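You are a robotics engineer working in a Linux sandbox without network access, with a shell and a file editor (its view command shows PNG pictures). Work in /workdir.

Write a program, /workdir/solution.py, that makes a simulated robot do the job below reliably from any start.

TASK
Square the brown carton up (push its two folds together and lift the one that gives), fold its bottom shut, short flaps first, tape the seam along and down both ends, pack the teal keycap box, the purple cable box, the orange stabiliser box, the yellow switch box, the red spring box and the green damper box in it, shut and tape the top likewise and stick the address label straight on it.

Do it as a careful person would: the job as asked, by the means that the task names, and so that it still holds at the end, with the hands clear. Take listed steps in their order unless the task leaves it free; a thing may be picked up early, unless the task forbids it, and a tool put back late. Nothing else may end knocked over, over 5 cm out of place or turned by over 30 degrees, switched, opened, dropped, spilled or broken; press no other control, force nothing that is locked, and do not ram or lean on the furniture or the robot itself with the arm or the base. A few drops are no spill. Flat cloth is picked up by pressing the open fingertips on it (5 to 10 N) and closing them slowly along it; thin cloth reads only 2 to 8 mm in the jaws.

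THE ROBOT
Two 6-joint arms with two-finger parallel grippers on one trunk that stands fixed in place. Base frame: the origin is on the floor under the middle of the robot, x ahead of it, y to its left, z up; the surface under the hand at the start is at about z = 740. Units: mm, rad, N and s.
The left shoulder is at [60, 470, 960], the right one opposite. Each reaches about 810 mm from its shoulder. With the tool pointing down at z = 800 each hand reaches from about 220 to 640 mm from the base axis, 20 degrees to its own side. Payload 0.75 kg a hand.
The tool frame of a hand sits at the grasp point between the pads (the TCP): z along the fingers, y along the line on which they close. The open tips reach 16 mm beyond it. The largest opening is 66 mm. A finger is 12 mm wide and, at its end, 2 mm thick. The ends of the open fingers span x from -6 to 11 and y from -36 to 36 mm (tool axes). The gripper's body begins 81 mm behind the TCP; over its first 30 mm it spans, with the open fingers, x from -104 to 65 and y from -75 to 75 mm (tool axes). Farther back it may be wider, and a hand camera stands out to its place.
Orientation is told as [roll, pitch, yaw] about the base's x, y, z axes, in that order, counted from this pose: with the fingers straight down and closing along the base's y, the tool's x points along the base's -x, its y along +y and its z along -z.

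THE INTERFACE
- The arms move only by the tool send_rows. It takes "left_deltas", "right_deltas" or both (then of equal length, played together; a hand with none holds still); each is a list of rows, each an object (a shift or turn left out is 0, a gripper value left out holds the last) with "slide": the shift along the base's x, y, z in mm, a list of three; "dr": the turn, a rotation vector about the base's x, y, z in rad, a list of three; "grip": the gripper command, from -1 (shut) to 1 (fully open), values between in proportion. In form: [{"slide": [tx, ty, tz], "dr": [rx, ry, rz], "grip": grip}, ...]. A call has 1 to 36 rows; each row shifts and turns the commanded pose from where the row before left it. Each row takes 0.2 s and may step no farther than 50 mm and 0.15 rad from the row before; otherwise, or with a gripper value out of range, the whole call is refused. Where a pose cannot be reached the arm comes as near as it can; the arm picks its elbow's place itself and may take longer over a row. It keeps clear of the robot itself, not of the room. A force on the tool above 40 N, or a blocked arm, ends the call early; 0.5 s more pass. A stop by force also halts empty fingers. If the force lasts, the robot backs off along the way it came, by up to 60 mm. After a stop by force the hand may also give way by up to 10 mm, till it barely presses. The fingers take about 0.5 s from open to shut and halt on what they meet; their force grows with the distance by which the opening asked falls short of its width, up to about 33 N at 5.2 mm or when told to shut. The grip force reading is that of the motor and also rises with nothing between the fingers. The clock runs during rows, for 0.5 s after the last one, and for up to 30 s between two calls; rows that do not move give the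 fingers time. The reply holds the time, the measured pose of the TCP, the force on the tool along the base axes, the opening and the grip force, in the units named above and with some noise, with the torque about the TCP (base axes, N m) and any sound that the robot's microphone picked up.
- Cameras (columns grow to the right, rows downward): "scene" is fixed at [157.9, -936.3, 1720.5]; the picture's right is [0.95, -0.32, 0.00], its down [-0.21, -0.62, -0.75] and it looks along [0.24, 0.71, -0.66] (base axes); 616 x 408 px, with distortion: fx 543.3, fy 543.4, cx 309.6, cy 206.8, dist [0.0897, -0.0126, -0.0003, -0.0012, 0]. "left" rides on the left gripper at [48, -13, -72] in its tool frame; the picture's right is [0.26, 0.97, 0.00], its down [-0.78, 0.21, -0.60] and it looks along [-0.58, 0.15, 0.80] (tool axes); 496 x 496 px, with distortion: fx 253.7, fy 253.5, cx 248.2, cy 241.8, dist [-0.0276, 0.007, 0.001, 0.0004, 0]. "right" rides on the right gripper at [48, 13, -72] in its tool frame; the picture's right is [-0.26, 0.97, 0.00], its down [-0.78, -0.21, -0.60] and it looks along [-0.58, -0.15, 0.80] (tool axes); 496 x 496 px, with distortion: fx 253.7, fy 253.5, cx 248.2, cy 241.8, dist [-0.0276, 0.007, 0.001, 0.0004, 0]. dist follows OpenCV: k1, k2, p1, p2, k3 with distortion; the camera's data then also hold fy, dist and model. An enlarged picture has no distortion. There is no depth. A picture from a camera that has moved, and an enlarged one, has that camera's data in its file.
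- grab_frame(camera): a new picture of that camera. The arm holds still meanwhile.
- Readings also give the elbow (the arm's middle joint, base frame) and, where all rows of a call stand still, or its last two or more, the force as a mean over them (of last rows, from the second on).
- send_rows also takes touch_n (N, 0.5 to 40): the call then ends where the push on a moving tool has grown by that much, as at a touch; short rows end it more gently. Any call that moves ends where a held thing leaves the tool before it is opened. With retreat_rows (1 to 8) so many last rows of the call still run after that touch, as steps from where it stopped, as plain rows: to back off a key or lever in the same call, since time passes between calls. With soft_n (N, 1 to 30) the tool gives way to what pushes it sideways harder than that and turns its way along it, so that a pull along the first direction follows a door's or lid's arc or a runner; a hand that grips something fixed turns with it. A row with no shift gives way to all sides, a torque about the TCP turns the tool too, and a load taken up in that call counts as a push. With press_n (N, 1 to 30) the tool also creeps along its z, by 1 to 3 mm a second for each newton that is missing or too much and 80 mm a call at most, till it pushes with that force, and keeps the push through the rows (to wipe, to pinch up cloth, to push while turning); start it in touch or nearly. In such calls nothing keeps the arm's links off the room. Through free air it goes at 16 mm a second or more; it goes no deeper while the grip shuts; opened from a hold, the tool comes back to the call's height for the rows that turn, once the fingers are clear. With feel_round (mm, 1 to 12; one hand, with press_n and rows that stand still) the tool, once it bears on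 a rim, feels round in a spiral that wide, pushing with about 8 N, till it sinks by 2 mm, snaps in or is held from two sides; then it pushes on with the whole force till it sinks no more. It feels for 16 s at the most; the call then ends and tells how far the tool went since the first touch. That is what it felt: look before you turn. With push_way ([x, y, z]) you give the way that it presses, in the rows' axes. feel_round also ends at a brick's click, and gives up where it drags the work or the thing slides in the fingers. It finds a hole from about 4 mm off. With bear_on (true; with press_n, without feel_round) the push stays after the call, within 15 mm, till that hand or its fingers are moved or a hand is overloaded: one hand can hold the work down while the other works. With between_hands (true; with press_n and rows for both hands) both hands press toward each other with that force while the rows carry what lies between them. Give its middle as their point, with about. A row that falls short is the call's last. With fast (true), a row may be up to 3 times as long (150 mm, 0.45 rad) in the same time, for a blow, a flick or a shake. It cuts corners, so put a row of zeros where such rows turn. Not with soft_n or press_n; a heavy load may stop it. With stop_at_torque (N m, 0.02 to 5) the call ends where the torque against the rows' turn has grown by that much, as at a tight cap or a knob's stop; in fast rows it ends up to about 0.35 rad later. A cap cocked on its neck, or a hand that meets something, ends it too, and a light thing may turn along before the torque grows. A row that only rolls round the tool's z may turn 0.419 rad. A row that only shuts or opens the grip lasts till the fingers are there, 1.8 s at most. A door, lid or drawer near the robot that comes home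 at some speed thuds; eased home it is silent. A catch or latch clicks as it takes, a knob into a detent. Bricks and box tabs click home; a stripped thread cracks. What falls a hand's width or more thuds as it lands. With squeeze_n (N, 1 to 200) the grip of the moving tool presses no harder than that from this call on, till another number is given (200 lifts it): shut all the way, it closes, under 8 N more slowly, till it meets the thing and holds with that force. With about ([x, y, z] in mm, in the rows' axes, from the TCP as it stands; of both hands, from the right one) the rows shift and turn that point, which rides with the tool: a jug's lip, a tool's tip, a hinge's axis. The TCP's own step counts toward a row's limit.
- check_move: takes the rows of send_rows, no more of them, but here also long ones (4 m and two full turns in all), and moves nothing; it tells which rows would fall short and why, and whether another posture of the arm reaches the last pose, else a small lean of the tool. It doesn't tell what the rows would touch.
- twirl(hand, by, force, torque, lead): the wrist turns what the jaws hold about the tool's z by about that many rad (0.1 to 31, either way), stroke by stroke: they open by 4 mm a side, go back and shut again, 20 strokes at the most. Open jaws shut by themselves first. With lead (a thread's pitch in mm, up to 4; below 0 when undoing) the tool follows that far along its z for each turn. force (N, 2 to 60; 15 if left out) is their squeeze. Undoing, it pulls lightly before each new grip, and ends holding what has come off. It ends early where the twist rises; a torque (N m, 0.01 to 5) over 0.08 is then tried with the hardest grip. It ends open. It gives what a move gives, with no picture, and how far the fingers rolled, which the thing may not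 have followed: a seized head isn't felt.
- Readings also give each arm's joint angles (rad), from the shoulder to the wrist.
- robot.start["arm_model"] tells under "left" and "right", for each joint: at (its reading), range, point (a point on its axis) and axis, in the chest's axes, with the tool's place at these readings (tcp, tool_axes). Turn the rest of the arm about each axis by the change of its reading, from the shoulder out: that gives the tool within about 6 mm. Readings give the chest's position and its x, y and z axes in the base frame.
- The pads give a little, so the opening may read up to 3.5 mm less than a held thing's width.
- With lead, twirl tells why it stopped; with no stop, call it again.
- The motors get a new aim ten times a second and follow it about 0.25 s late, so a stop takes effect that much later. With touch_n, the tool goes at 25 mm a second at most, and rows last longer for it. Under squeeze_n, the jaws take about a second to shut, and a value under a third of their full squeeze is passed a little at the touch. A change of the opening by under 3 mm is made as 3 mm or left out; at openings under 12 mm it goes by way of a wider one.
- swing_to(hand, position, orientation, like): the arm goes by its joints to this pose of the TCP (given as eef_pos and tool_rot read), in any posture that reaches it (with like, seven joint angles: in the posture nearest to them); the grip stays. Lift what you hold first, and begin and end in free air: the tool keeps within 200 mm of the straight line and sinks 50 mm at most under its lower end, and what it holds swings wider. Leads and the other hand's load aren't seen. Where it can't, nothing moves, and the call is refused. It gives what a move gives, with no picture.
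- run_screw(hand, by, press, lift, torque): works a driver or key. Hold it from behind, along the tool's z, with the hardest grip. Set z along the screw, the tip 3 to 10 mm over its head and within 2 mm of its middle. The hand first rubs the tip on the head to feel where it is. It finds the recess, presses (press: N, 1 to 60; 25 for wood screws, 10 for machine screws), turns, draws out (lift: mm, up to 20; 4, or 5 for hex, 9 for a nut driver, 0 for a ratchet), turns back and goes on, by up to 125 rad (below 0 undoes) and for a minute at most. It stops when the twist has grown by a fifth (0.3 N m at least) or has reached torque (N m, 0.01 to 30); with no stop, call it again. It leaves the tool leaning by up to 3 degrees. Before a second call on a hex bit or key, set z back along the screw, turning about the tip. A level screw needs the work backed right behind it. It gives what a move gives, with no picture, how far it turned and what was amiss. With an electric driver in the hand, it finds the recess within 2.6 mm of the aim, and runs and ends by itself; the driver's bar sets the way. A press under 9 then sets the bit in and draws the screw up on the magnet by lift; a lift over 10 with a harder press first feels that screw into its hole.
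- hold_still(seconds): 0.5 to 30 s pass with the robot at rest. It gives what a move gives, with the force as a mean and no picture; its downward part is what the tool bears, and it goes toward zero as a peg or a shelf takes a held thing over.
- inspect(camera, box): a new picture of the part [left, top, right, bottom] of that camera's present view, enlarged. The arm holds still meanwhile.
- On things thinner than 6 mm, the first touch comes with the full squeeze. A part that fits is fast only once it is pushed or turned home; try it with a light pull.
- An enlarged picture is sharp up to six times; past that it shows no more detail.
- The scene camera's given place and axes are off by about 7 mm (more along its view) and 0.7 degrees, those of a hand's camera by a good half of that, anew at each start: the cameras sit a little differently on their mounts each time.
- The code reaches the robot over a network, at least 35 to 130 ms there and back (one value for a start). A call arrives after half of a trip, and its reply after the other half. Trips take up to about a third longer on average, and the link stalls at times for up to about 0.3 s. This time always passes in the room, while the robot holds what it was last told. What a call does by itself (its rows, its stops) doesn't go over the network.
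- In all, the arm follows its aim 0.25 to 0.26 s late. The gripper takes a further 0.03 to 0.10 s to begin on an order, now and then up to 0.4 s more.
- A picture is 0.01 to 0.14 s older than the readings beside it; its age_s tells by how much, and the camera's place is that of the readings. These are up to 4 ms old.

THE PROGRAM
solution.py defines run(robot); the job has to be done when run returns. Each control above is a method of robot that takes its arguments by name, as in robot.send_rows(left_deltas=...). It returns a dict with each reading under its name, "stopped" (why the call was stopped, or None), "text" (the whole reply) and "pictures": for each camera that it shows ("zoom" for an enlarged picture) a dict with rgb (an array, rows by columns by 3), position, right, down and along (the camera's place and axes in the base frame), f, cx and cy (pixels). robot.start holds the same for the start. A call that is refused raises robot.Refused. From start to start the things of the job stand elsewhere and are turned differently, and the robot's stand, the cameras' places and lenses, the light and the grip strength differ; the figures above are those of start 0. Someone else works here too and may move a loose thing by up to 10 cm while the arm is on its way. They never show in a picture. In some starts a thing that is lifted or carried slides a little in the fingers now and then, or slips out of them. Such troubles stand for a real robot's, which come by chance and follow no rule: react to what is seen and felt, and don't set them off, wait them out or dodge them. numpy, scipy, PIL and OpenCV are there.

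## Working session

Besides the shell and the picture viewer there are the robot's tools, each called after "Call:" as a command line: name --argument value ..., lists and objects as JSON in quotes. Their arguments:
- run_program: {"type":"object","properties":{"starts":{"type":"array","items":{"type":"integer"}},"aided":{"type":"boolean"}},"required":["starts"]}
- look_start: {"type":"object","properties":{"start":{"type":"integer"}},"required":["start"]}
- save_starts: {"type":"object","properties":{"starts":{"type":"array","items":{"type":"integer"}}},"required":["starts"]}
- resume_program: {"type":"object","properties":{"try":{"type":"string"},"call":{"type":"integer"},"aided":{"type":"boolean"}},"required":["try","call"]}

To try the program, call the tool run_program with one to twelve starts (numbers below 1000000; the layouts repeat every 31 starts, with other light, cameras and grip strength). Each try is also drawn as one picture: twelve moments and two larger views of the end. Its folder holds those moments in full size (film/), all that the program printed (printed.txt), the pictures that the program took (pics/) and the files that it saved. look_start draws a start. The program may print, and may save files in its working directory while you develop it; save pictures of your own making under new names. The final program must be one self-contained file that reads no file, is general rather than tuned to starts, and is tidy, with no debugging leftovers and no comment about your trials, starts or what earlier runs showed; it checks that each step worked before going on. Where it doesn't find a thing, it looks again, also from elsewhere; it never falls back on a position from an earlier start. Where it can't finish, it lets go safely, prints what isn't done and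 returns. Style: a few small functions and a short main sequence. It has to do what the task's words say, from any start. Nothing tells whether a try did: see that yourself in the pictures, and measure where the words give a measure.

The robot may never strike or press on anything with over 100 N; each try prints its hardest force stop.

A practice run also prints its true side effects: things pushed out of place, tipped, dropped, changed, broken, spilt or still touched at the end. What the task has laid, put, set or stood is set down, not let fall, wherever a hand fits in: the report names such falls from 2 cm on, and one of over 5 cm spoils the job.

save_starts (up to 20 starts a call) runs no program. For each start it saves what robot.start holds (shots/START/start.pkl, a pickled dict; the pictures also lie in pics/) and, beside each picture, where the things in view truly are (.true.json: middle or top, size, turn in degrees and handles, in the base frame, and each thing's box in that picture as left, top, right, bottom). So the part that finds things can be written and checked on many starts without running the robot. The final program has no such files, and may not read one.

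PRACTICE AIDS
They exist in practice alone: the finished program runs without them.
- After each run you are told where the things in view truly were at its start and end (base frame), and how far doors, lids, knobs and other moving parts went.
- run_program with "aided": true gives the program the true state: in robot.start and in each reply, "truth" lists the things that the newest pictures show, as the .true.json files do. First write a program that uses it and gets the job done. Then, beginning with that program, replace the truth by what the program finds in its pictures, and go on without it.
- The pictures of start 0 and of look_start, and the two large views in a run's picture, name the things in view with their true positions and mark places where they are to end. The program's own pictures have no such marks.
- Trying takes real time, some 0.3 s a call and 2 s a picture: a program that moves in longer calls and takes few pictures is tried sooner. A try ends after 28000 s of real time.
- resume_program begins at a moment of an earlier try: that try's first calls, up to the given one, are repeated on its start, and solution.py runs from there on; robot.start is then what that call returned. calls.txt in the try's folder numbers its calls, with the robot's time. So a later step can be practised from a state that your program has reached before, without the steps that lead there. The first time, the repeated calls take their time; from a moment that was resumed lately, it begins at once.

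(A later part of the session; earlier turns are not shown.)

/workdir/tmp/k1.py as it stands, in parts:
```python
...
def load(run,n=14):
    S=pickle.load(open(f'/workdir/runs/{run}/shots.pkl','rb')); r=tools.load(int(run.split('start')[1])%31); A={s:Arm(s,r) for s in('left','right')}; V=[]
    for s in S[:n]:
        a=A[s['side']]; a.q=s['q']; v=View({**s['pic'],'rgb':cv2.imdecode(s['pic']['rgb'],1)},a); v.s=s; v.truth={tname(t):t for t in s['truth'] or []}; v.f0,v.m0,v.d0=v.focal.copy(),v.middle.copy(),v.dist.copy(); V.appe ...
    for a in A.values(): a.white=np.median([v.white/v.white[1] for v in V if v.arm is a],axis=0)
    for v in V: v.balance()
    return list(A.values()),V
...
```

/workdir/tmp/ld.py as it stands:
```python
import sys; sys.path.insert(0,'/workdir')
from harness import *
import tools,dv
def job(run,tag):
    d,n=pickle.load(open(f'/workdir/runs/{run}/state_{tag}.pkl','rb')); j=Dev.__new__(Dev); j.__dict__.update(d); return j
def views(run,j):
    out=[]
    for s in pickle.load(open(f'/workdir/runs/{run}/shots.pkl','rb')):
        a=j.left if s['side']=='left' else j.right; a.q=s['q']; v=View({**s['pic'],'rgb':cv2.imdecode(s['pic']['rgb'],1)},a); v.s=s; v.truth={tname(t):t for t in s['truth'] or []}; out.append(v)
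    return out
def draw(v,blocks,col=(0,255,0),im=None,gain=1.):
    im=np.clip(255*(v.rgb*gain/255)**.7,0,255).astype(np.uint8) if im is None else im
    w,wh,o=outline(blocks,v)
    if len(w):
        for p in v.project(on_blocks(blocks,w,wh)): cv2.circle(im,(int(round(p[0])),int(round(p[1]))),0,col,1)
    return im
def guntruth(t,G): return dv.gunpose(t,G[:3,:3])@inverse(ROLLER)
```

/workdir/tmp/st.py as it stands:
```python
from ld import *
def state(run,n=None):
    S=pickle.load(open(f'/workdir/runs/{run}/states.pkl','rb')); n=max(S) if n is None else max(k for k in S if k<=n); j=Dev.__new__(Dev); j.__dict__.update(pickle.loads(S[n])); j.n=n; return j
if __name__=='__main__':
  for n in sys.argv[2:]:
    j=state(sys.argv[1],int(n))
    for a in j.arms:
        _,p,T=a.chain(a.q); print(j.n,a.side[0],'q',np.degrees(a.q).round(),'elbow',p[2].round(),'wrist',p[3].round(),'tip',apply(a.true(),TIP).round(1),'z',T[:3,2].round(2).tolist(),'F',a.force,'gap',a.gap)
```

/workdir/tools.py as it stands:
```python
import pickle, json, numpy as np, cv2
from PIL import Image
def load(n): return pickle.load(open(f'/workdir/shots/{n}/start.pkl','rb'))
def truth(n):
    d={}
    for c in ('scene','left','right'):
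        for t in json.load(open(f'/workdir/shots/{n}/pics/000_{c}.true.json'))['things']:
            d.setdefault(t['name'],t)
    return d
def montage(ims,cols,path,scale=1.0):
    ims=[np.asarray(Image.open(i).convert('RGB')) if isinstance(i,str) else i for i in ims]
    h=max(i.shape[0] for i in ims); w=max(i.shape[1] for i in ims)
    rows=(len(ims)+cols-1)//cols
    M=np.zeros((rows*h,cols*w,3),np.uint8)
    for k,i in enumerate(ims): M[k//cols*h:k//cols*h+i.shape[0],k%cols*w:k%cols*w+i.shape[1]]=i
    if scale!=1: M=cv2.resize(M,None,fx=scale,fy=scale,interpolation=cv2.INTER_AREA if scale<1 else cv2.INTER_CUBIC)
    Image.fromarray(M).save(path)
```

Call:
run_program --starts '[1,8,11,25]' --aided true

```text
start 1: the program ran to its end; ended at 1051 s after 388 calls; force stops 0; side effects: none; picture: runs/091_start1/film.png
truly, at the start (base frame, mm): brown carton middle [421.0, 91.0, 742.0], turned -88.0 degrees; teal keycap box middle [371.0, 348.0, 758.0], turned 3.0 degrees; brown carton inside top [379.0, 89.0, 823.0], turned -88.0 degrees; purple cable box middle [623.0, 325.0, 758.0], turned 100.0 degrees; orange stabiliser box middle [435.0, 434.0, 758.0], turned 8.0 degrees; yellow switch box middle [473.0, 296.0, 758.0], turned 80.0 degrees; red spring box middle [538.0, 451.0, 758.0], turned -35.0 degrees; green damper box middle [685.0, 430.0, 758.0], turned 128.0 degrees; address label middle [460.0, -418.0, 815.0], turned -95.0 degrees; brown carton front bottom flap middle [332.0, 88.0, 742.0], turned to 0.0 degrees (shut 90.0, open 0.0); brown carton left bottom flap middle [335.0, 123.0, 748.0], turned to 0.0 degrees (shut 90.0, open 0.0); brown carton back bottom flap middle [338.0, -72.0, 751.0], turned to 0.0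 degrees (shut 90.0, open 0.0); brown carton left wall middle [420.0, 126.0, 748.0], turned to 2.0 degrees (shut 90.0, open 0.0); brown carton back wall middle [426.0, -69.0, 751.0], turned to 178.0 degrees (shut 90.0, open 0.0); brown carton left top flap middle [505.0, 129.0, 748.0], turned to 0.0 degrees (shut 90.0, open 0.0); brown carton front top flap middle [510.0, 94.0, 742.0], turned to 0.0 degrees (shut 90.0, open 0.0)
truly, at the end (base frame, mm): brown carton middle [333.0, -40.0, 790.0], turned 164.0 degrees; address label middle [365.0, -3.0, 840.0], turned -105.0 degrees; label feeder middle [486.0, -420.0, 777.0], turned -95.0 degrees
truly, parts that move: brown carton front bottom flap turns from 90 (shut) to 0 (open) degrees: 0 at the start, 0 to 90.3 on the way, 90 at the end; brown carton left bottom flap turns from 90 (shut) to 0 (open) degrees: 0 at the start, 0 to 149.3 on the way, 89.7 at the end; brown carton back bottom flap turns from 90 (shut) to 0 (open) degrees: 0 at the start, -2.3 to 90.3 on the way, 90 at the end; brown carton left wall turns from 90 (shut) to 0 (open) degrees: 2 at the start, 2 to 97 on the way, 88.3 at the end; brown carton back wall turns from 90 (shut) to 0 (open) degrees: 178 at the start, 45 to 178 on the way, 91.7 at the end; brown carton left top flap turns from 90 (shut) to 0 (open) degrees: 0 at the start, -1.7 to 100 on the way, 89.9 at the end; brown carton front top flap turns from 90 (shut) to 0 (open) degrees: 0 at the start, -93.4 to 90.3 on the way, 90.2 at the end; brown carton back top flap turns from 90 (shut) to 0 (open) degrees: 0 at the start, -97 to 90.3 on the way, 90.1 at the end
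kew 88 bb90 fb90 lb90 rb90
  427 == 7 tape the bottom done at call 159
  441 == 8 put the tape gun back done at call 164
  488   carton [365.  38. 790. -15.] skew 92 [ 1.  1.  2. -1.] [0.78, 0.0] | err [10.94 -0.67 -0.26] [ 0.    0.05 -0.12] skew 87 bb90 bt0 fb90 lb89
  488 == 9 turn the carton over done at call 174
  525   carton [364.  39. 792. -15.] skew 92 [-55.   1. -58.  -1.] [0.71, 0.55, 0.49, 0.36] | err [11.12  0.82  1.65] [ 0.07 -0.07 -0.09] skew 87 bt-56 fb90 ft-53 rb89
  525 == 10 open it wide done at call 184
  542   carton [365.  40. 790. -15.] skew 93 [-55.   0. -54.  -1.] [0.88] | err [12.2   1.62 -0.1 ] [ 0.03  0.03 -0.13] skew 87 bt-56 ft-53
  560 == 11 pack the teal box done at call 200
  583   carton [368.  44. 789. -14.] skew 93 [-54.  -0. -53.  -2.] [0.83] | err [12.17  2.12 -1.58] [-0.29  0.29  0.33] skew 87 ft-53
  606 == 12 pack the purple box done at call 218
  621   carton [368.  44. 788. -13.] skew 92 [-54.  -1. -51.  -2.] [0.86] | err [12.01  1.76 -1.76] [ 0.06 -0.01 -0.05] skew 88 bt-55 ft-53
  635 == 13 pack the orange box done at call 234
  650   carton [369.  43. 788. -13.] skew 92 [-54.  -1. -50.  -2.] [0.85] | err [12.11  2.39 -2.26] [-0.06 -0.   -0.01] skew 88 ft-53
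  663 == 14 pack the yellow box done at call 250
  680   carton [370.  44. 788. -13.] skew 92 [-54.  -3. -50.  -1.] [0.88]
  696 == 15 pack the red box done at call 266
  736   carton [370.  45. 788. -13.] skew 92 [-54.  -3. -50.  -2.] [0.86] | err [11.56  2.44 -2.53] [-0.05  0.03  0.1 ] skew 88 ft-53 lt-1
  749 == 16 pack the green box done at call 296
  753   carton [370.  44. 789. -13.] skew 92 [-55.  -2. -56.  -1.] [0.62] | err [11.91  1.78 -0.77] [-0.   -0.12 -0.08] skew 88 bt-55 ft-53 lt-1 rb89
  845   carton [365.  35. 786. -16.] skew 91 [50. 92. 51. 92.] [0.51, 0.46, 0.54, 0.28, 0.53, 0.48, 0.54, 0.0, 0.85, 0.66, 0.67, 0.36] | err [ 9.3  -2.83 -3.57] [ 0.11 -0.03 -0.04] skew 88 bt50 fb90 ft50 lt88 rt88
  845 == 17 shut the top done at call 321
  872   carton [365.  38. 790. -16.] skew 91 [50. 92. 53. 92.] [0.92] | err [ 9.91  0.35 -0.06] [ 0.02  0.05 -0.02] skew 88 bt50 ft50 rt88
  933    >> 350 heard: rip, snap
  942   carton [366.  39. 791. -16.] skew 92 [90. 92. 90. 92.] [0.87, 0.78] | err [10.54  1.33  0.64] [ 0.04 -0.02 -0.03] skew 88 bt90 ft90 lt90 rt90
  947 == 18 tape the top done at call 355
  960 == 19 put the tape gun back done at call 360
 1022 == 20 stick the label on done at call 380
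 1051 == 21 smooth it down done at call 388
 1051 END

start 8: the program ran to its end; ended at 1010 s after 378 calls; force stops 0; side effects: none; picture: runs/091_start8/film.png
truly, at the start (base frame, mm): brown carton middle [426.0, 190.0, 742.0], turned -90.0 degrees; teal keycap box middle [313.0, 396.0, 758.0], turned -30.0 degrees; brown carton inside top [384.0, 190.0, 823.0], turned -90.0 degrees; purple cable box middle [451.0, 360.0, 758.0], turned -8.0 degrees; orange stabiliser box middle [613.0, 308.0, 758.0], turned 139.0 degrees; yellow switch box middle [372.0, 592.0, 758.0], turned -4.0 degrees; red spring box middle [633.0, 441.0, 758.0], turned 116.0 degrees; green damper box middle [489.0, 517.0, 758.0], turned -58.0 degrees; address label middle [511.0, -300.0, 815.0], turned -90.0 degrees; brown carton back bottom flap middle [337.0, 30.0, 751.0], turned to 0.0 degrees (shut 90.0, open 0.0); brown carton back wall middle [426.0, 30.0, 751.0], turned to 178.0 degrees (shut 90.0, open 0.0); brown carton front bottom flap middle [337.0, 190.0, 742.0], turned to 0.0 degrees (shut 90.0, open 0.0); brown carton left bottom flap middle [341.0, 225.0, 748.0], turned to 0.0 degrees (shut 90.0, open 0.0); brown carton back top flap middle [515.0, 30.0, 751.0], turned to 0.0 degrees (shut 90.0, open 0.0); brown carton left wall middle [426.0, 225.0, 748.0], turned to 2.0 degrees (shut 90.0, open 0.0); blue tape gun middle [445.0, -171.0, 769.0], turned 10.0 degrees
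truly, at the end (base frame, mm): brown carton middle [363.0, -42.0, 790.0], turned 160.0 degrees; address label middle [396.0, -6.0, 840.0], turned -110.0 degrees; label feeder middle [537.0, -300.0, 777.0], turned -90.0 degrees
truly, parts that move: brown carton back bottom flap turns from 90 (shut) to 0 (open) degrees: 0 at the start, -2.3 to 90.3 on the way, 90 at the end; brown carton back wall turns from 90 (shut) to 0 (open) degrees: 178 at the start, 45 to 178 on the way, 92.4 at the end; brown carton front bottom flap turns from 90 (shut) to 0 (open) degrees: 0 at the start, 0 to 90.3 on the way, 90 at the end; brown carton left bottom flap turns from 90 (shut) to 0 (open) degrees: 0 at the start, 0 to 149.2 on the way, 89.7 at the end; brown carton back top flap turns from 90 (shut) to 0 (open) degrees: 0 at the start, -97.6 to 90.3 on the way, 90.1 at the end; brown carton left wall turns from 90 (shut) to 0 (open) degrees: 2 at the start, 2 to 96.1 on the way, 87.6 at the end; brown carton left top flap turns from 90 (shut) to 0 (open) degrees: 0 at the start, -1.3 to 99.9 on the way, 89.9 at the end; brown carton front top flap turns from 90 (shut) to 0 (open) degrees: 0 at the start, -95.6 to 90.3 on the way, 90.2 at the end
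8] skew 88 bt-56 fb90 ft-55 rb89
  510 == 10 open it wide done at call 184
  526   carton [375.  39. 791. -15.] skew 92 [-55.  -0. -54.  -0.] [0.91] | err [-0.48  5.81  0.88] [-0.09  0.02  0.61] skew 88 ft-55
  545 == 11 pack the teal box done at call 201
  564   carton [378.  45. 790. -14.] skew 92 [-55.  -1. -52.  -1.] [0.91]
  573   seat purple [0. 0. 0.] [0. 0. 0.]
  584 == 12 pack the purple box done at call 219
  600   carton [379.  44. 789. -14.] skew 92 [-55.  -1. -52.  -1.] [0.9] | err [-0.95  6.17 -0.79] [0.04 0.   0.61] skew 88 bt-56 ft-55
  614 == 13 pack the orange box done at call 235
  630   carton [384.  43. 789. -14.] skew 92 [-55.  -1. -51.  -0.] [0.93] | err [-1.    6.97 -0.95] [-0.05  0.02  0.82] skew 88 ft-55
  646 == 14 pack the yellow box done at call 251
  669   carton [384.  43. 789. -13.] skew 92 [-55.  -2. -51.  -1.] [0.89] | err [-1.31  7.43 -1.4 ] [-0.24  0.23  1.26] skew 86 ft-55
  690 == 15 pack the red box done at call 269
  707   carton [385.  43. 789. -13.] skew 92 [-55.  -3. -51.  -1.] [0.88] | err [-0.9   7.52 -1.41] [-0.24  0.23  1.3 ] skew 86 ft-55
  720 == 16 pack the green box done at call 285
  726   carton [383.  42. 792. -13.] skew 92 [-55.  -2. -56.  -0.] [0.74] | err [-1.78  5.5   1.76] [ 0.02 -0.08  1.09] skew 87 bt-56 ft-55 lt-1 rb89
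  808   carton [387.  40. 791. -19.] skew 92 [50. 92. 51. 92.] [0.81, 0.62, 0.7, 0.46] | err [-2.52  3.57  0.83] [ 0.   -0.    0.95] skew 88 bb90 bt50 fb90 ft49 lt88 rt88
  808 == 17 shut the top done at call 306
  814   note gun [ 466. -170.  767.] err [ 5.27  1.86 -2.03] 0.8
  814 MISHAP at call 308 require:15 < recheck:82 < approach:132 < take:140 < tape:390
Mishap: the gun thing has been moved
  820   carton [387.  40. 791. -19.] skew 92 [50. 92. 51. 92.] [0.9] | err [-2.7   4.01  1.32] [ 0.   -0.    0.89] skew 88 bb90 bt50 fb90 ft49 lt88 rt88
  836   carton [388.  42. 793. -19.] skew 92 [50. 92. 53. 92.] [0.96] | err [-1.96  5.86  2.94] [ 0.17 -0.08  0.73] skew 88 bt50 fb90 ft49 lt88
  898    >> 340 heard: snap
  907   carton [386.  42. 794. -19.] skew 92 [90. 92. 90. 92.] [0.84, 0.78] | err [-2.86  4.88  3.58] [ 0.   -0.01  0.77] skew 88 bt90 ft90 lt90 rt90
  911 == 18 tape the top done at call 345
  924 == 19 put the tape gun back done at call 350
  935   note label [ 511. -296.  817.] err [5.51 0.77 2.41] 0.7
  937   note label [ 511. -296.  817.] err [5.37 0.85 2.3 ] 0.7
  981 == 20 stick the label on done at call 370
 1010 == 21 smooth it down done at call 378
 1010 END

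start 11: the program ran to its end; ended at 972 s after 374 calls; force stops 1, the hardest at 42 N; side effects: none; picture: runs/091_start11/film.png
truly, at the start (base frame, mm): brown carton middle [440.0, 119.0, 742.0], turned -67.0 degrees; teal keycap box middle [396.0, 337.0, 758.0], turned -174.0 degrees; brown carton inside top [401.0, 103.0, 823.0], turned -67.0 degrees; purple cable box middle [319.0, 488.0, 758.0], turned -114.0 degrees; orange stabiliser box middle [622.0, 346.0, 758.0], turned -147.0 degrees; yellow switch box middle [623.0, 446.0, 758.0], turned 172.0 degrees; red spring box middle [601.0, 231.0, 758.0], turned -76.0 degrees; green damper box middle [513.0, 426.0, 758.0], turned -63.0 degrees; address label middle [373.0, -375.0, 815.0], turned -81.0 degrees; brown carton front bottom flap middle [358.0, 84.0, 742.0], turned to 0.0 degrees (shut 90.0, open 0.0); brown carton left bottom flap middle [348.0, 118.0, 748.0], turned to 0.0 degrees (shut 90.0, open 0.0); brown carton back bottom flap middle [421.0, -63.0, 751.0], turned to 0.0 degrees (shut 90.0, open 0.0); brown carton left wall middle [426.0, 151.0, 748.0], turned to 2.0 degrees (shut 90.0, open 0.0); brown carton back wall middle [503.0, -28.0, 751.0], turned to 178.0 degrees (shut 90.0, open 0.0); brown carton left top flap middle [504.0, 185.0, 748.0], turned to 0.0 degrees (shut 90.0, open 0.0); brown carton front top flap middle [521.0, 154.0, 742.0], turned to 0.0 degrees (shut 90.0, open 0.0)
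truly, at the end (base frame, mm): brown carton middle [359.0, -33.0, 790.0], turned 165.0 degrees; address label middle [390.0, 5.0, 840.0], turned -105.0 degrees; label feeder middle [398.0, -371.0, 777.0], turned -81.0 degrees
truly, parts that move: brown carton front bottom flap turns from 90 (shut) to 0 (open) degrees: 0 at the start, 0 to 90.3 on the way, 90 at the end; brown carton left bottom flap turns from 90 (shut) to 0 (open) degrees: 0 at the start, 0 to 149.2 on the way, 89.7 at the end; brown carton back bottom flap turns from 90 (shut) to 0 (open) degrees: 0 at the start, -2.4 to 90.3 on the way, 90 at the end; brown carton left wall turns from 90 (shut) to 0 (open) degrees: 2 at the start, 2 to 97.6 on the way, 87.6 at the end; brown carton back wall turns from 90 (shut) to 0 (open) degrees: 178 at the start, 45 to 178 on the way, 92.4 at the end; brown carton left top flap turns from 90 (shut) to 0 (open) degrees: 0 at the start, 0 to 99.9 on the way, 89.9 at the end; brown carton front top flap turns from 90 (shut) to 0 (open) degrees: 0 at the start, -96.7 to 90.3 on the way, 90.2 at the end; brown carton right bottom flap turns from 90 (shut) to 0 (open) degrees: -0 at the start, -0 to 149.2 on the way, 89.7 at the end
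r as the arm can: row 23 (row 23: the arm can't take that pose from this posture; short by
  501   carton [364.  40. 791. -14.] skew 92 [-57.   0. -56.  -0.] [0.78, 0.66, 0.56, 0.4] | err [ 1.19 -1.63  1.43] [ 0.06 -0.07 -0.36] skew 88 bt-56 fb90 ft-55 rb89
  501 == 10 open it wide done at call 177
  516   carton [364.  41. 789. -14.] skew 92 [-56.  -1. -51.  -1.] [0.89] | err [ 1.34 -1.05 -0.72] [-0.06  0.02 -0.43] skew 88 ft-55
  530 == 11 pack the teal box done at call 193
  544   carton [367.  46. 788. -13.] skew 92 [-55.  -1. -49.  -1.] [0.94] | err [ 1.31 -0.94 -1.52] [-0.   -0.   -0.44] skew 87 bt-56 ft-55
  558 == 12 pack the purple box done at call 209
  573   carton [367.  46. 789. -13.] skew 92 [-55.  -1. -49.  -1.] [0.9] | err [ 0.88 -1.16 -1.46] [ 0.03 -0.02 -0.4 ] skew 88 bt-56 ft-55
  586 == 13 pack the orange box done at call 225
  600   carton [368.  45. 789. -13.] skew 92 [-55.  -1. -49.  -1.] [0.91]
  615 == 14 pack the yellow box done at call 241
  651   carton [368.  47. 788. -13.] skew 92 [-55.  -1. -49.  -1.] [0.91] | err [ 1.33 -0.99 -1.7 ] [-0.08 -0.   -0.4 ] skew 88 ft-55 lt0
  665 == 15 pack the red box done at call 271
  680   carton [368.  47. 788. -13.] skew 92 [-55.  -2. -49.  -1.] [0.95] | err [ 1.82 -1.14 -1.69] [ 0.02  0.03 -0.45] skew 88 bt-56 ft-55
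  692 == 16 pack the green box done at call 287
  696   carton [367.  46. 790. -12.] skew 92 [-56.  -1. -56.  -0.] [0.76] | err [ 0.89 -1.63  0.13] [ 0.01 -0.11 -0.14] skew 88 bt-56 ft-55 lt0 rb89
  778   carton [371.  45. 789. -17.] skew 92 [51. 92. 51. 92.] [0.9, 0.76, 0.66, 0.35] | err [ 0.25 -2.68 -0.67] [ 0.    0.   -0.51] skew 88 bb90 bt50 fb90 ft49 lt88 rt88
  778 == 17 shut the top done at call 308
  784   note gun [ 490. -220.  766.] err [-6.12 -1.4  -3.19] 0.1
  787   note gun [ 491. -219.  765.] err [-5.69 -0.43 -3.91] 0.4
  796   carton [371.  48. 791. -17.] skew 92 [50. 92. 54. 92.] [0.94] | err [1.14 0.25 1.02] [ 0.    0.   -1.02] skew 88 bt50 ft49 lt88 rt88
  856    >> 336 heard: rip, snap
  866   carton [380.  45. 791. -16.] skew 92 [90. 92. 90. 92.] [0.91, 0.87] | err [ 0.54 -1.38  0.7 ] [ 0.04 -0.01 -0.39] skew 87 bt90 ft90 lt90 rt90
  870 == 18 tape the top done at call 341
  882 == 19 put the tape gun back done at call 346
  895   note label [ 371. -379.  817.] err [-5.48 -0.6   1.68] -0.1
  896   note label [ 371. -379.  817.] err [-5.53 -0.67  1.66] -0.1
  943 == 20 stick the label on done at call 366
  972 == 21 smooth it down done at call 374
  972 END

start 25: the program ran to its end; ended at 1169 s after 436 calls; force stops 0; side effects: none; picture: runs/091_start25/film.png
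truly, at the start (base frame, mm): brown carton middle [387.0, -7.0, 742.0], turned -68.0 degrees; teal keycap box middle [454.0, 225.0, 758.0], turned 108.0 degrees; brown carton inside top [349.0, -23.0, 823.0], turned -68.0 degrees; purple cable box middle [575.0, 9.0, 758.0], turned -68.0 degrees; orange stabiliser box middle [311.0, 263.0, 758.0], turned -106.0 degrees; yellow switch box middle [614.0, 154.0, 758.0], turned 4.0 degrees; red spring box middle [399.0, 331.0, 758.0], turned -6.0 degrees; green damper box middle [610.0, 247.0, 758.0], turned -53.0 degrees; address label middle [584.0, -523.0, 815.0], turned -77.0 degrees; brown carton left bottom flap middle [296.0, -7.0, 748.0], turned to 0.0 degrees (shut 90.0, open 0.0); brown carton front bottom flap middle [305.0, -41.0, 742.0], turned to 0.0 degrees (shut 90.0, open 0.0); brown carton left wall middle [374.0, 26.0, 748.0], turned to 2.0 degrees (shut 90.0, open 0.0); palm cover middle [541.0, 515.0, 752.0], turned -95.0 degrees; brown carton back bottom flap middle [366.0, -189.0, 751.0], turned to 0.0 degrees (shut 90.0, open 0.0); click button middle [611.0, 493.0, 758.0], turned -90.0 degrees; brown carton back wall middle [448.0, -155.0, 751.0], turned to 178.0 degrees (shut 90.0, open 0.0)
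truly, at the end (base frame, mm): brown carton middle [356.0, -34.0, 790.0], turned 163.0 degrees; address label middle [390.0, 3.0, 840.0], turned -107.0 degrees; blue tape gun middle [433.0, -394.0, 769.0], turned 2.0 degrees
truly, parts that move: brown carton left bottom flap turns from 90 (shut) to 0 (open) degrees: 0 at the start, 0 to 148.9 on the way, 89.7 at the end; brown carton front bottom flap turns from 90 (shut) to 0 (open) degrees: 0 at the start, 0 to 90.3 on the way, 90 at the end; brown carton left wall turns from 90 (shut) to 0 (open) degrees: 2 at the start, 2 to 96.9 on the way, 87.6 at the end; brown carton back bottom flap turns from 90 (shut) to 0 (open) degrees: 0 at the start, -1.9 to 90.3 on the way, 90 at the end; brown carton back wall turns from 90 (shut) to 0 (open) degrees: 178 at the start, 45 to 178 on the way, 92.4 at the end; brown carton left top flap turns from 90 (shut) to 0 (open) degrees: 0 at the start, 0 to 99.9 on the way, 89.9 at the end; brown carton back top flap turns from 90 (shut) to 0 (open) degrees: 0 at the start, -97.7 to 90.3 on the way, 90.1 at the end; brown carton front top flap turns from 90 (shut) to 0 (open) degrees: 0 at the start, -97.3 to 90.3 on the way, 90.2 at the end
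  carton [371.  38. 792. -15.] skew 93 [-56.   1. -55.  -0.] [0.8, 0.64, 0.54, 0.39] | err [ 2.55 -2.33  2.25] [ 0.07 -0.08 -0.95] skew 87 bt-56 fb90 ft-56 rb89
  624 == 10 open it wide done at call 222
  640   carton [371.  39. 790. -14.] skew 92 [-56.  -1. -52.  -1.] [0.85] | err [ 3.19 -2.03  0.12] [ 0.06 -0.   -0.72] skew 88 bt-56 ft-56
  658 == 11 pack the teal box done at call 238
  682   carton [373.  43. 789. -13.] skew 92 [-56.  -1. -51.  -1.] [0.89] | err [ 3.46 -2.04 -1.08] [-0.09  0.02 -0.5 ] skew 88 bb90 bt-56 ft-55 rb89
  706 == 12 pack the purple box done at call 256
  722   carton [373.  43. 789. -13.] skew 92 [-56.  -1. -49.  -1.] [0.87] | err [ 2.56 -2.41 -1.43] [-0.15  0.07 -0.5 ] skew 88 bb90 bt-56 ft-56
  736 == 13 pack the orange box done at call 272
  776   carton [379.  41. 789. -13.] skew 92 [-56.  -1. -49.  -0.] [0.89] | err [ 2.61 -2.68 -1.21] [-0.12  0.13 -0.39] skew 87 bb90 bt-56 ft-56
  791 == 14 pack the yellow box done at call 302
  806   carton [379.  42. 789. -13.] skew 92 [-56.  -1. -50.  -0.] [0.87] | err [ 2.65 -2.27 -1.37] [-0.12  0.12 -0.34] skew 87 bb90 bt-56 ft-56
  819 == 15 pack the red box done at call 318
  859   carton [378.  42. 789. -13.] skew 92 [-56.  -1. -50.  -0.] [0.88] | err [ 2.24 -2.4  -1.25] [-0.09  0.03 -0.47] skew 87 bb90 bt-56 ft-56
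  872 == 16 pack the green box done at call 348
  878   carton [378.  42. 791. -13.] skew 92 [-56.  -0. -56.   0.] [0.79] | err [ 2.36 -2.17  0.77] [ 0.   -0.09 -0.56] skew 87 bt-56 ft-56 rb89
  962   carton [384.  38. 791. -17.] skew 93 [50. 92. 51. 92.] [0.82, 0.75, 0.66, 0.55] | err [ 2.37 -4.96  0.93] [ 0.08 -0.03 -0.49] skew 88 bt50 fb90 ft49 lt88 rt88
  962 == 17 shut the top done at call 369
  975   note gun [ 427. -396.  766.] err [-7.07 -0.13 -2.67] -0.5
  978   note gun [ 427. -395.  765.] err [-6.72  1.05 -4.12] -0.2
  988   carton [382.  39. 792. -17.] skew 92 [49. 92. 53. 92.] [0.71] | err [ 1.18 -3.73  1.61] [ 0.03  0.04 -0.19] skew 88 bt50 ft49 rt88
 1050    >> 398 heard: snap
 1060   carton [381.  41. 791. -17.] skew 92 [90. 92. 90. 92.] [0.89, 0.82] | err [ 0.54 -3.12  1.48] [-0.11  0.06 -0.4 ] skew 88 bb90 bt90 ft90 lt90 rt90
 1064 == 18 tape the top done at call 403
 1079 == 19 put the tape gun back done at call 408
 1090   note label [ 581. -530.  815.] err [-6.86 -2.29  0.27] -0.7
 1092   note label [ 581. -530.  815.] err [-6.61 -2.15 -0.14] -0.6
 1139 == 20 stick the label on done at call 428
 1169 == 21 smooth it down done at call 436
 1169 END
```

```bash
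cd /workdir; cat tmp/top.txt | head -14; for s in 1 8 11 25; do echo "-- $s"; grep -E "feel|>>|MISHAP|Mishap|seat|note" runs/091_start$s/printed.txt | cut -c1-170; done
```

```text
  PID USER      PR  NI    VIRT    RES    SHR S  %CPU  %MEM     TIME+ COMMAND
11242 agent     20   0  553748 170676  48904 S   4.9   4.2   0:01.10 python3.13
    1 root      10 -10   70788  17540  10128 S   0.0   0.4   1:26.67 process_a+
    2 root      20   0       0      0      0 S   0.0   0.0   0:00.01 kthreadd
    3 root      20   0       0      0      0 S   0.0   0.0   0:00.00 pool_work+
    4 root       0 -20       0      0      0 I   0.0   0.0   0:00.00 kworker/R+

  PID USER      PR  NI    VIRT    RES    SHR S  %CPU  %MEM     TIME+ COMMAND
    1 root      10 -10   71288  18048  10128 S   0.0   0.4   1:27.15 process_a+
    2 root      20   0       0      0      0 S   0.0   0.0   0:00.01 kthreadd
    3 root      20   0       0      0      0 S   0.0   0.0   0:00.00 pool_work+
    4 root       0 -20       0      0      0 I   0.0   0.0   0:00.00 kworker/R+
    5 root       0 -20       0      0      0 I   0.0   0.0   0:00.00 kworker/R+
-- 1
  125   feel left -0.3
  128   feel right -2.7
  331    >> 126 right hand out of reach, approached as far as the arm can: row 2 (row 2: the arm can't take that pose from this posture; short by 
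  414    >> 154 heard: snap
  933    >> 350 heard: rip, snap
-- 8
   24   note gun [ 445. -166.  769.] err [ 5.4  1.9 -0.2] 1.3
   24   note gun [ 445. -166.  770.] err [5.5 1.8 1. ] 1.3
   24   note label [ 513. -295.  818.] err [7.4 1.8 2.6] 0.5
  122   feel left 0.7
  124   feel right -0.4
  309    >> 124 right hand out of reach, approached as far as the arm can: row 6 (row 6: the arm can't take that pose from this posture; short by 
  397    >> 154 heard: snap
  573   seat purple [0. 0. 0.] [0. 0. 0.]
  814   note gun [ 466. -170.  767.] err [ 5.27  1.86 -2.03] 0.8
  814 MISHAP at call 308 require:15 < recheck:82 < approach:132 < take:140 < tape:390
Mishap: the gun thing has been moved
  898    >> 340 heard: snap
  935   note label [ 511. -296.  817.] err [5.51 0.77 2.41] 0.7
  937   note label [ 511. -296.  817.] err [5.37 0.85 2.3 ] 0.7
-- 11
   24   note gun [ 483. -220.  767.] err [-5.3  0.2 -1.7] -0.0
   24   note gun [ 483. -220.  768.] err [-5.3  0.1 -0.6] 0.0
   24   note label [ 370. -378.  816.] err [-5.8  0.8  1.5] -0.2
   99   feel left -0.5
  102   feel right -0.6
  296   note gun [ 481. -221.  767.] err [-6.92 -1.11 -2.11] -0.2
  299   note gun [ 483. -221.  765.] err [-5.52 -0.35 -3.79] -0.0
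  378    >> 140 heard: snap
  402    >> 148 stopped in row 5 (right hand): the force on the tool passed its limit at 42 N (the readings are from after the stop); the commande
  402 MISHAP at call 148 put:156 < put_back:167 < return_gun:421
Mishap: stopped in row 5 (right hand): the force on the tool passed its limit at 42 N (the readings are from after the stop)
  471    >> 168 left hand out of reach, approached as far as the arm can: row 23 (row 23: the arm can't take that pose from this posture; short by
  784   note gun [ 490. -220.  766.] err [-6.12 -1.4  -3.19] 0.1
  787   note gun [ 491. -219.  765.] err [-5.69 -0.43 -3.91] 0.4
  856    >> 336 heard: rip, snap
  895   note label [ 371. -379.  817.] err [-5.48 -0.6   1.68] -0.1
  896   note label [ 371. -379.  817.] err [-5.53 -0.67  1.66] -0.1
-- 25
   25   note gun [ 423. -377.  768.] err [-6.4  1.6 -1.3] 0.7
   25   note gun [ 423. -378.  769.] err [-6.4  1.5  0.3] 0.6
   25   note label [ 581. -529.  815.] err [-6.7 -0.9  0.2] -0.8
  176   feel left 0.4
  178   feel right 2.3
  207 MISHAP at call 90 require:15 < square_up:316
Mishap: the fold did not lift
  221   feel left 0.6
  224   feel right 1.4
  436   note gun [ 423. -395.  767.] err [-6.89  0.05 -1.84] -0.2
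  438   note gun [ 423. -394.  765.] err [-6.62  0.89 -3.52] -0.1
  511    >> 192 heard: snap
  593    >> 213 left hand out of reach, approached as far as the arm can: row 22 (row 22: the arm can't take that pose from this posture; short by
  975   note gun [ 427. -396.  766.] err [-7.07 -0.13 -2.67] -0.5
  978   note gun [ 427. -395.  765.] err [-6.72  1.05 -4.12] -0.2
 1050    >> 398 heard: snap
 1090   note label [ 581. -530.  815.] err [-6.86 -2.29  0.27] -0.7
 1092   note label [ 581. -530.  815.] err [-6.61 -2.15 -0.14] -0.6
```

View /workdir/runs/091_start11/film.png

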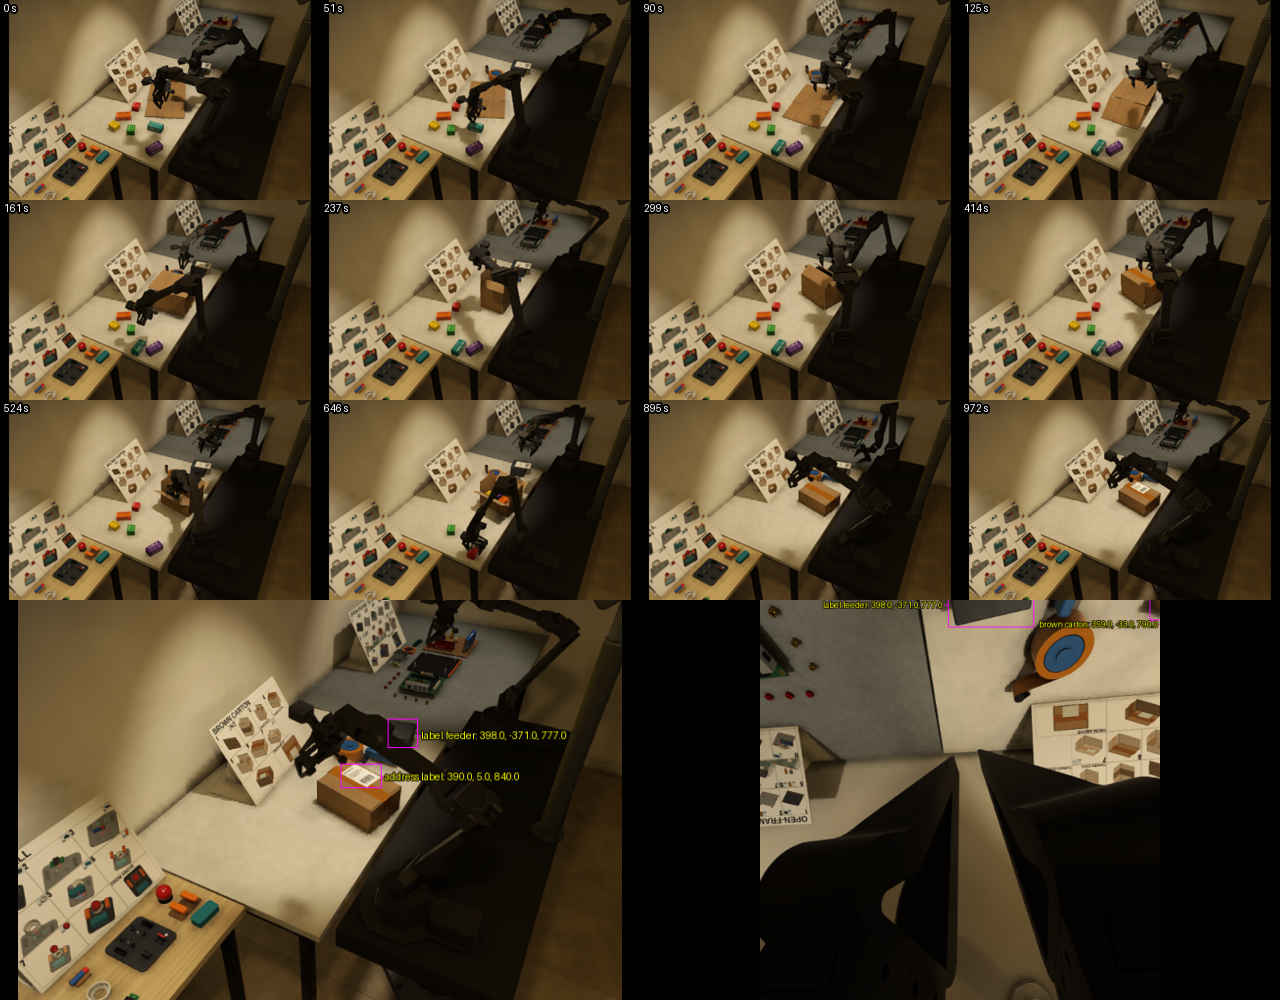

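```bash
cd /workdir; cat mm.py; ls runs/091_start11/pics/*.png | sed 's/.*\///' | tr '\n' ' '; grep -n "done at" runs/091_start11/printed.txt | cut -c1-70 | sed -n '7,12p'
```

```text
import sys,glob
from tools import *
run=sorted(glob.glob('/workdir/runs/*'))[-1] if len(sys.argv)<2 or sys.argv[1]=='-' else glob.glob('/workdir/runs/'+sys.argv[1]+'*')[0]
f=[x for x in sorted(glob.glob(run+'/pics/*.png')) if '/000_' not in x]
if len(sys.argv)>2: f=eval('f['+sys.argv[2]+']') if ':' in sys.argv[2] else [f[int(i)] for i in sys.argv[2].split(',')]
cols=int(sys.argv[3]) if len(sys.argv)>3 else 3
print(run,[x.split('/')[-1][:-4] for x in f])
montage(f,cols,'/workdir/tmp/m.png',float(sys.argv[4]) if len(sys.argv)>4 else 0.8)
000_left.png 000_right.png 000_scene.png 002_left.png 003_right.png 006_left.png 007_right.png 009_left.png 010_right.png 013_left.png 014_right.png 016_left.png 017_right.png 020_left.png 021_right.png 023_left.png 024_right.png 027_left.png 029_left.png 037_left.png 049_left.png 051_right.png 067_left.png 069_right.png 083_left.png 085_right.png 097_left.png 099_right.png 109_left.png 111_right.png 124_left.png 126_right.png 135_left.png 138_right.png 140_right.png 143_right.png 148_right.png 150_left.png 158_right.png 176_left.png 189_left.png 191_right.png 200_left.png 202_right.png 212_left.png 214_right.png 216_left.png 218_left.png 224_right.png 226_left.png 233_left.png 235_left.png 241_right.png 243_left.png 250_left.png 252_left.png 258_right.png 260_left.png 267_left.png 269_left.png 275_right.png 277_left.png 284_left.png 286_left.png 292_left.png 298_left.png 300_left.png 307_right.png 309_left.png 315_left.png 317_left.png 323_right.png 326_left.png 332_left.png 334_right.png 351_left.png 353_right.png 355_right.png 357_right.png 362_right.png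 364_left.png 370_right.png 387_left.png 397_right.png 399_right.png 407_left.png 422_left.png 19:  291 == 6 fold the long flaps done at call 111
25:  391 == 7 tape the bottom done at call 145
30:  418 == 8 put the tape gun back done at call 157
32:  465 == 9 turn the carton over done at call 167
35:  501 == 10 open it wide done at call 177
37:  530 == 11 pack the teal box done at call 193
```

```bash
cd /workdir; python3 - <<'EOF'
from tools import *
r='runs/091_start11/pics/'
montage([r+x+'.png' for x in ['176_left','189_left','191_right','200_left','202_right','387_left','407_left','422_left','397_right']],3,'tmp/m.png',0.85)
EOF
```

```text
(no output)
```

View /workdir/tmp/m.png

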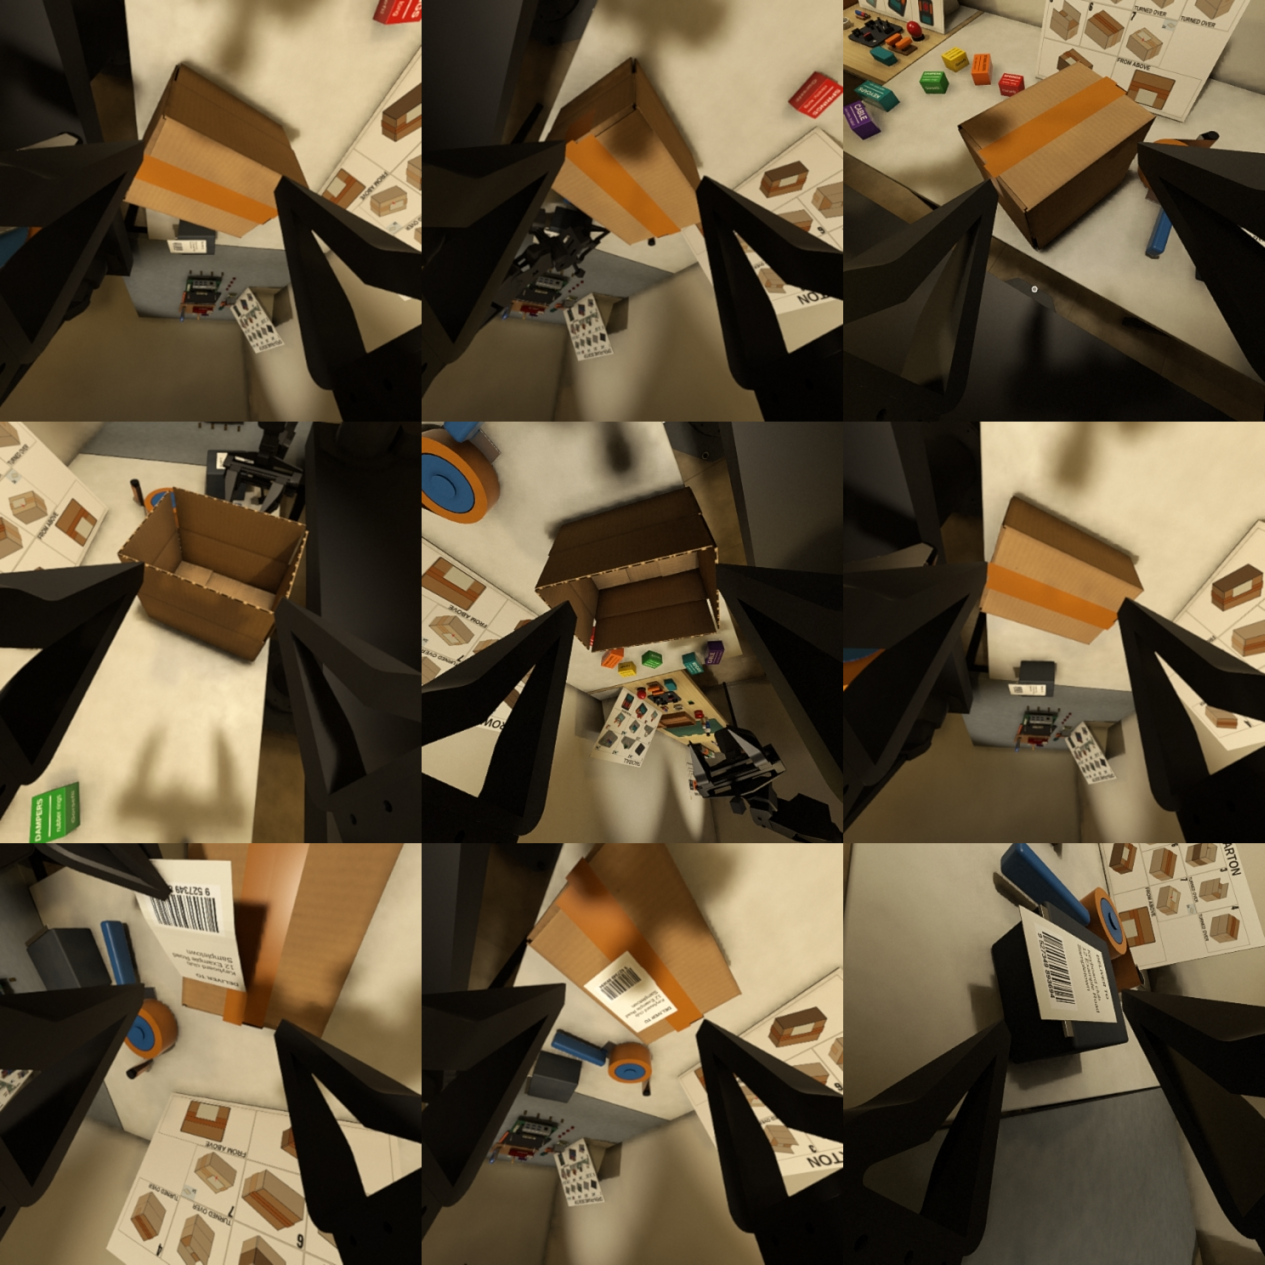

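```bash
cd /workdir; grep -B3 -A8 "MISHAP at call 90" runs/091_start25/printed.txt | cut -c1-170; grep -B2 -A4 "feel left" runs/091_start{1,8,11}/printed.txt | cut -c16-190; cd tmp; python3 st.py 091_start25 80 81 82 83 84 85 | cut -c1-200; python3 st.py 091_start11 146 147 | grep " r " | cut -c1-200; sed -n 78,90p ../runs/091_start25/calls.txt
```

```text
  176   feel left 0.4
  178   feel right 2.3
  207   carton [399.  19. 826. -86.] skew 2 [ 0. -0. -0.  0.] [0.83, 0.24, 0.83] | err [ 0.57 -3.8   2.16] [-0.08  0.31 -0.38] skew 2 fb0
  207 MISHAP at call 90 require:15 < square_up:316
Mishap: the fold did not lift
  211   carton [399.  19. 826. -86.] skew 2 [ 0. -0.  0.  0.] [0.87] | err [-0.28 -3.34  2.74] [-0.09 -0.23 -0.49] skew 2 fb0 ft0
  221   feel left 0.6
  224   feel right 1.4
  252   carton [406.  33. 824. -85.] skew 33 [-0. -0.  0.  0.] [0.82, 0.45, 0.39] | err [ 0.73 -2.52  0.31] [-0.18  0.08 -0.63] skew 32 fb0
  292   carton [416. -40. 825. -85.] skew 91 [-0. -0.  0.  0.] [0.87, 0.27, 0.22, 0.23] | err [ 0.15 -4.32  0.94] [-0.09  0.02 -0.28] skew 91 
  292 == 3 square the carton up done at call 119
  319   carton [388.  22. 870. -90.] skew 88 [ 0.  0. -0.  0.] [0.97, 0.22] | err [ 1.87 -4.33  0.86] [-0.01 -0.   -0.63] skew 88 bb0 fb0
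/printed.txt-   97 == 2 make room done at call 49
/printed.txt-  115   carton [405. 125. 826. -89.] skew 2 [-0. -0.  0.  0.] [0.81, 0.79] | err [10.22 -0.08  1.98] [-0.27  0.19 -0.13] skew 2 fb0
/printed.txt:  125   feel left -0.3
/printed.txt-  128   feel right -2.7
/printed.txt-  156   carton [404. 137. 824. -89.] skew 32 [-0. -0.  0.  0.] [0.7, 0.21, 0.36] | err [10.4   0.61 -0.65] [-0.28  0.04 -0.18] skew 32 
/printed.txt-  196   carton [415.  56. 823. -89.] skew 91 [-0. -0.  0.  0.] [0.62, 0.22, 0.2, 0.22] | err [17.34  0.26 -0.59] [-0.06 -0.02  0.03] skew 91 
/printed.txt-  196 == 3 square the carton up done at call 81

/printed.txt-   94 == 2 make room done at call 49
/printed.txt-  112   carton [405. 225. 827. -89.] skew 2 [-0. -0. -0.  0.] [0.83, 0.84] | err [-4.13  3.97  3.27] [-0.19  0.05  0.72] skew 2 fb0
/printed.txt:  122   feel left 0.7
/printed.txt-  124   feel right -0.4
/printed.txt-  151   carton [406. 236. 824. -89.] skew 33 [-0. -0. -0.  0.] [0.81, 0.24, 0.42] | err [-4.54  4.56  0.13] [-0.24 -0.03  0.79] skew 32 
/printed.txt-  194   carton [414.  55. 826. -88.] skew 91 [-0. -0. -0.  0.] [0.86, 0.33, 0.26, 0.22] | err [-2.06  4.4   1.96] [-0.04  0.01  0.69] skew 91 
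/printed.txt-  194 == 3 square the carton up done at call 82

1/printed.txt-   71 == 2 make room done at call 35
1/printed.txt-   90   carton [407. 162. 826. -88.] skew 2 [-0.  0.  0.  0.] [0.84, 0.11] | err [ 0.81 -2.92  1.91] [-0.19  0.44 -0.59] skew 2 fb0
1/printed.txt:   99   feel left -0.5
1/printed.txt-  102   feel right -0.6
1/printed.txt-  129   carton [407. 172. 825. -88.] skew 33 [-0.  0.  0.  0.] [0.81, 0.31, 0.44] | err [ 0.75 -2.25  0.42] [-0.34  0.1  -0.59] skew 32 
1/printed.txt-  168   carton [413.  58. 825. -88.] skew 91 [-0.  0.  0.  0.] [0.8, 0.35, 0.26, 0.22] | err [-0.32 -2.07  0.8 ] [-0.07  0.03 -0.38] skew 91 
1/printed.txt-  168 == 3 square the carton up done at call 67
80 l q [ 30.  36. 111.  69.  34. -26.] elbow [ 253.  358. 1169.] wrist [394. 277. 918.] tip [393.2 151.6 741.6] z [-0.01, -0.59, -0.81] F [-10.4  10.1  16.2] gap 0.0
80 r q [  15.   24.  115.   45.   42. -112.] elbow [ 231. -423. 1209.] wrist [ 421. -370.  984.] tip [ 417.3 -269.7  791.5] z [0.01, 0.49, -0.87] F [2.2 0.6 4.1] gap 0.0
81 l q [ 30.  36. 111.  69.  34. -26.] elbow [ 253.  358. 1169.] wrist [395. 277. 918.] tip [394.1 151.6 741.7] z [-0.01, -0.59, -0.81] F [-9.7 10.2 16.2] gap 0.0
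81 r q [  15.   31.  115.   51.   37. -121.] elbow [ 258. -416. 1187.] wrist [ 419. -372.  938.] tip [ 412.4 -270.1  746.3] z [-0.0, 0.49, -0.87] F [-0.7  0.  12.6] gap 0.0
81 l q [ 30.  36. 111.  69.  34. -26.] elbow [ 253.  358. 1169.] wrist [395. 277. 918.] tip [394.1 151.6 741.7] z [-0.01, -0.59, -0.81] F [-9.7 10.2 16.2] gap 0.0
81 r q [  15.   31.  115.   51.   37. -121.] elbow [ 258. -416. 1187.] wrist [ 419. -372.  938.] tip [ 412.4 -270.1  746.3] z [-0.0, 0.49, -0.87] F [-0.7  0.  12.6] gap 0.0
83 l q [ 26.  39. 114.  90.  43. -50.] elbow [ 271.  366. 1155.] wrist [392. 306. 887.] tip [391.4 145.8 742.1] z [-0.0, -0.76, -0.65] F [ 0.1 -1.2  4.8] gap 0.0
83 r q [ 34.  21.  98.  48.  48. -89.] elbow [ 196. -379. 1218.] wrist [ 413. -232. 1072.] tip [403.  -99.4 899.6] z [-0.03, 0.64, -0.76] F [-6.3 -5.3 -0.3] gap 0.0
83 l q [ 26.  39. 114.  90.  43. -50.] elbow [ 271.  366. 1155.] wrist [392. 306. 887.] tip [391.4 145.8 742.1] z [-0.0, -0.76, -0.65] F [ 0.1 -1.2  4.8] gap 0.0
83 r q [ 34.  21.  98.  48.  48. -89.] elbow [ 196. -379. 1218.] wrist [ 413. -232. 1072.] tip [403.  -99.4 899.6] z [-0.03, 0.64, -0.76] F [-6.3 -5.3 -0.3] gap 0.0
85 l q [ 26.  39. 114.  91.  43. -50.] elbow [ 272.  366. 1155.] wrist [391. 307. 886.] tip [390.7 146.4 741.5] z [-0.0, -0.76, -0.65] F [ 0.3 -1.2  5.8] gap 0.0
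85 r q [  17.   20.  114.   45.   46. -109.] elbow [ 212. -425. 1222.] wrist [ 420. -362. 1015.] tip [ 414.7 -252.3  827.4] z [-0.0, 0.54, -0.84] F [ 2.6 -0.3  2.5] gap 0.0
146 r q [ 43.  18. 127. -98.  29. -47.] elbow [ 168. -368. 1228.] wrist [ 292. -251.  981.] tip [ 452.3 -238.3  840. ] z [0.74, 0.03, -0.68] F [0.4 1.7 0. ] gap 22.4
147 r q [  43.   29.  127. -115.   34.  -25.] elbow [ 204. -334. 1193.] wrist [ 291. -252.  918.] tip [ 453.2 -241.8  779. ] z [0.75, 0.01, -0.66] F [-3.8 -4.8 -0.3] gap 22.4
78 169.8 s send_rows
79 173.3 s send_rows
80 175.8 s send_rows
81 178.4 s send_rows
82 186.3 s send_rows
83 189.0 s send_rows
84 192.6 s hold_still
85 196.3 s send_rows
86 198.6 s send_rows
87 202.6 s send_rows
88 202.8 s grab_frame
89 206.9 s send_rows
90 207.0 s grab_frame
```

```bash
cd /workdir; cat tmp/ld.py; cat > tmp/p2.py <<'EOF'
from ld import *
S=pickle.load(open('/workdir/runs/091_start1/shots.pkl','rb'))
for i,s in enumerate(S):
    if 745<s['t']<880: print(i,round(s['t']),s['side'])
EOF
cd tmp; python3 p2.py
```

```text
import sys; sys.path.insert(0,'/workdir')
from harness import *
import tools,dv
def job(run,tag):
    d,n=pickle.load(open(f'/workdir/runs/{run}/state_{tag}.pkl','rb')); j=Dev.__new__(Dev); j.__dict__.update(d); return j
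def views(run,j):
    out=[]
    for s in pickle.load(open(f'/workdir/runs/{run}/shots.pkl','rb')):
        a=j.left if s['side']=='left' else j.right; a.q=s['q']; v=View({**s['pic'],'rgb':cv2.imdecode(s['pic']['rgb'],1)},a); v.s=s; v.truth={tname(t):t for t in s['truth'] or []}; out.append(v)
    return out
def draw(v,blocks,col=(0,255,0),im=None,gain=1.):
    im=np.clip(255*(v.rgb*gain/255)**.7,0,255).astype(np.uint8) if im is None else im
    w,wh,o=outline(blocks,v)
    if len(w):
        for p in v.project(on_blocks(blocks,w,wh)): cv2.circle(im,(int(round(p[0])),int(round(p[1]))),0,col,1)
    return im
def guntruth(t,G): return dv.gunpose(t,G[:3,:3])@inverse(ROLLER)
71 752 left
72 753 right
73 830 left
74 838 right
75 844 left
76 845 right
77 858 right
78 861 right
79 870 right
80 872 left
```

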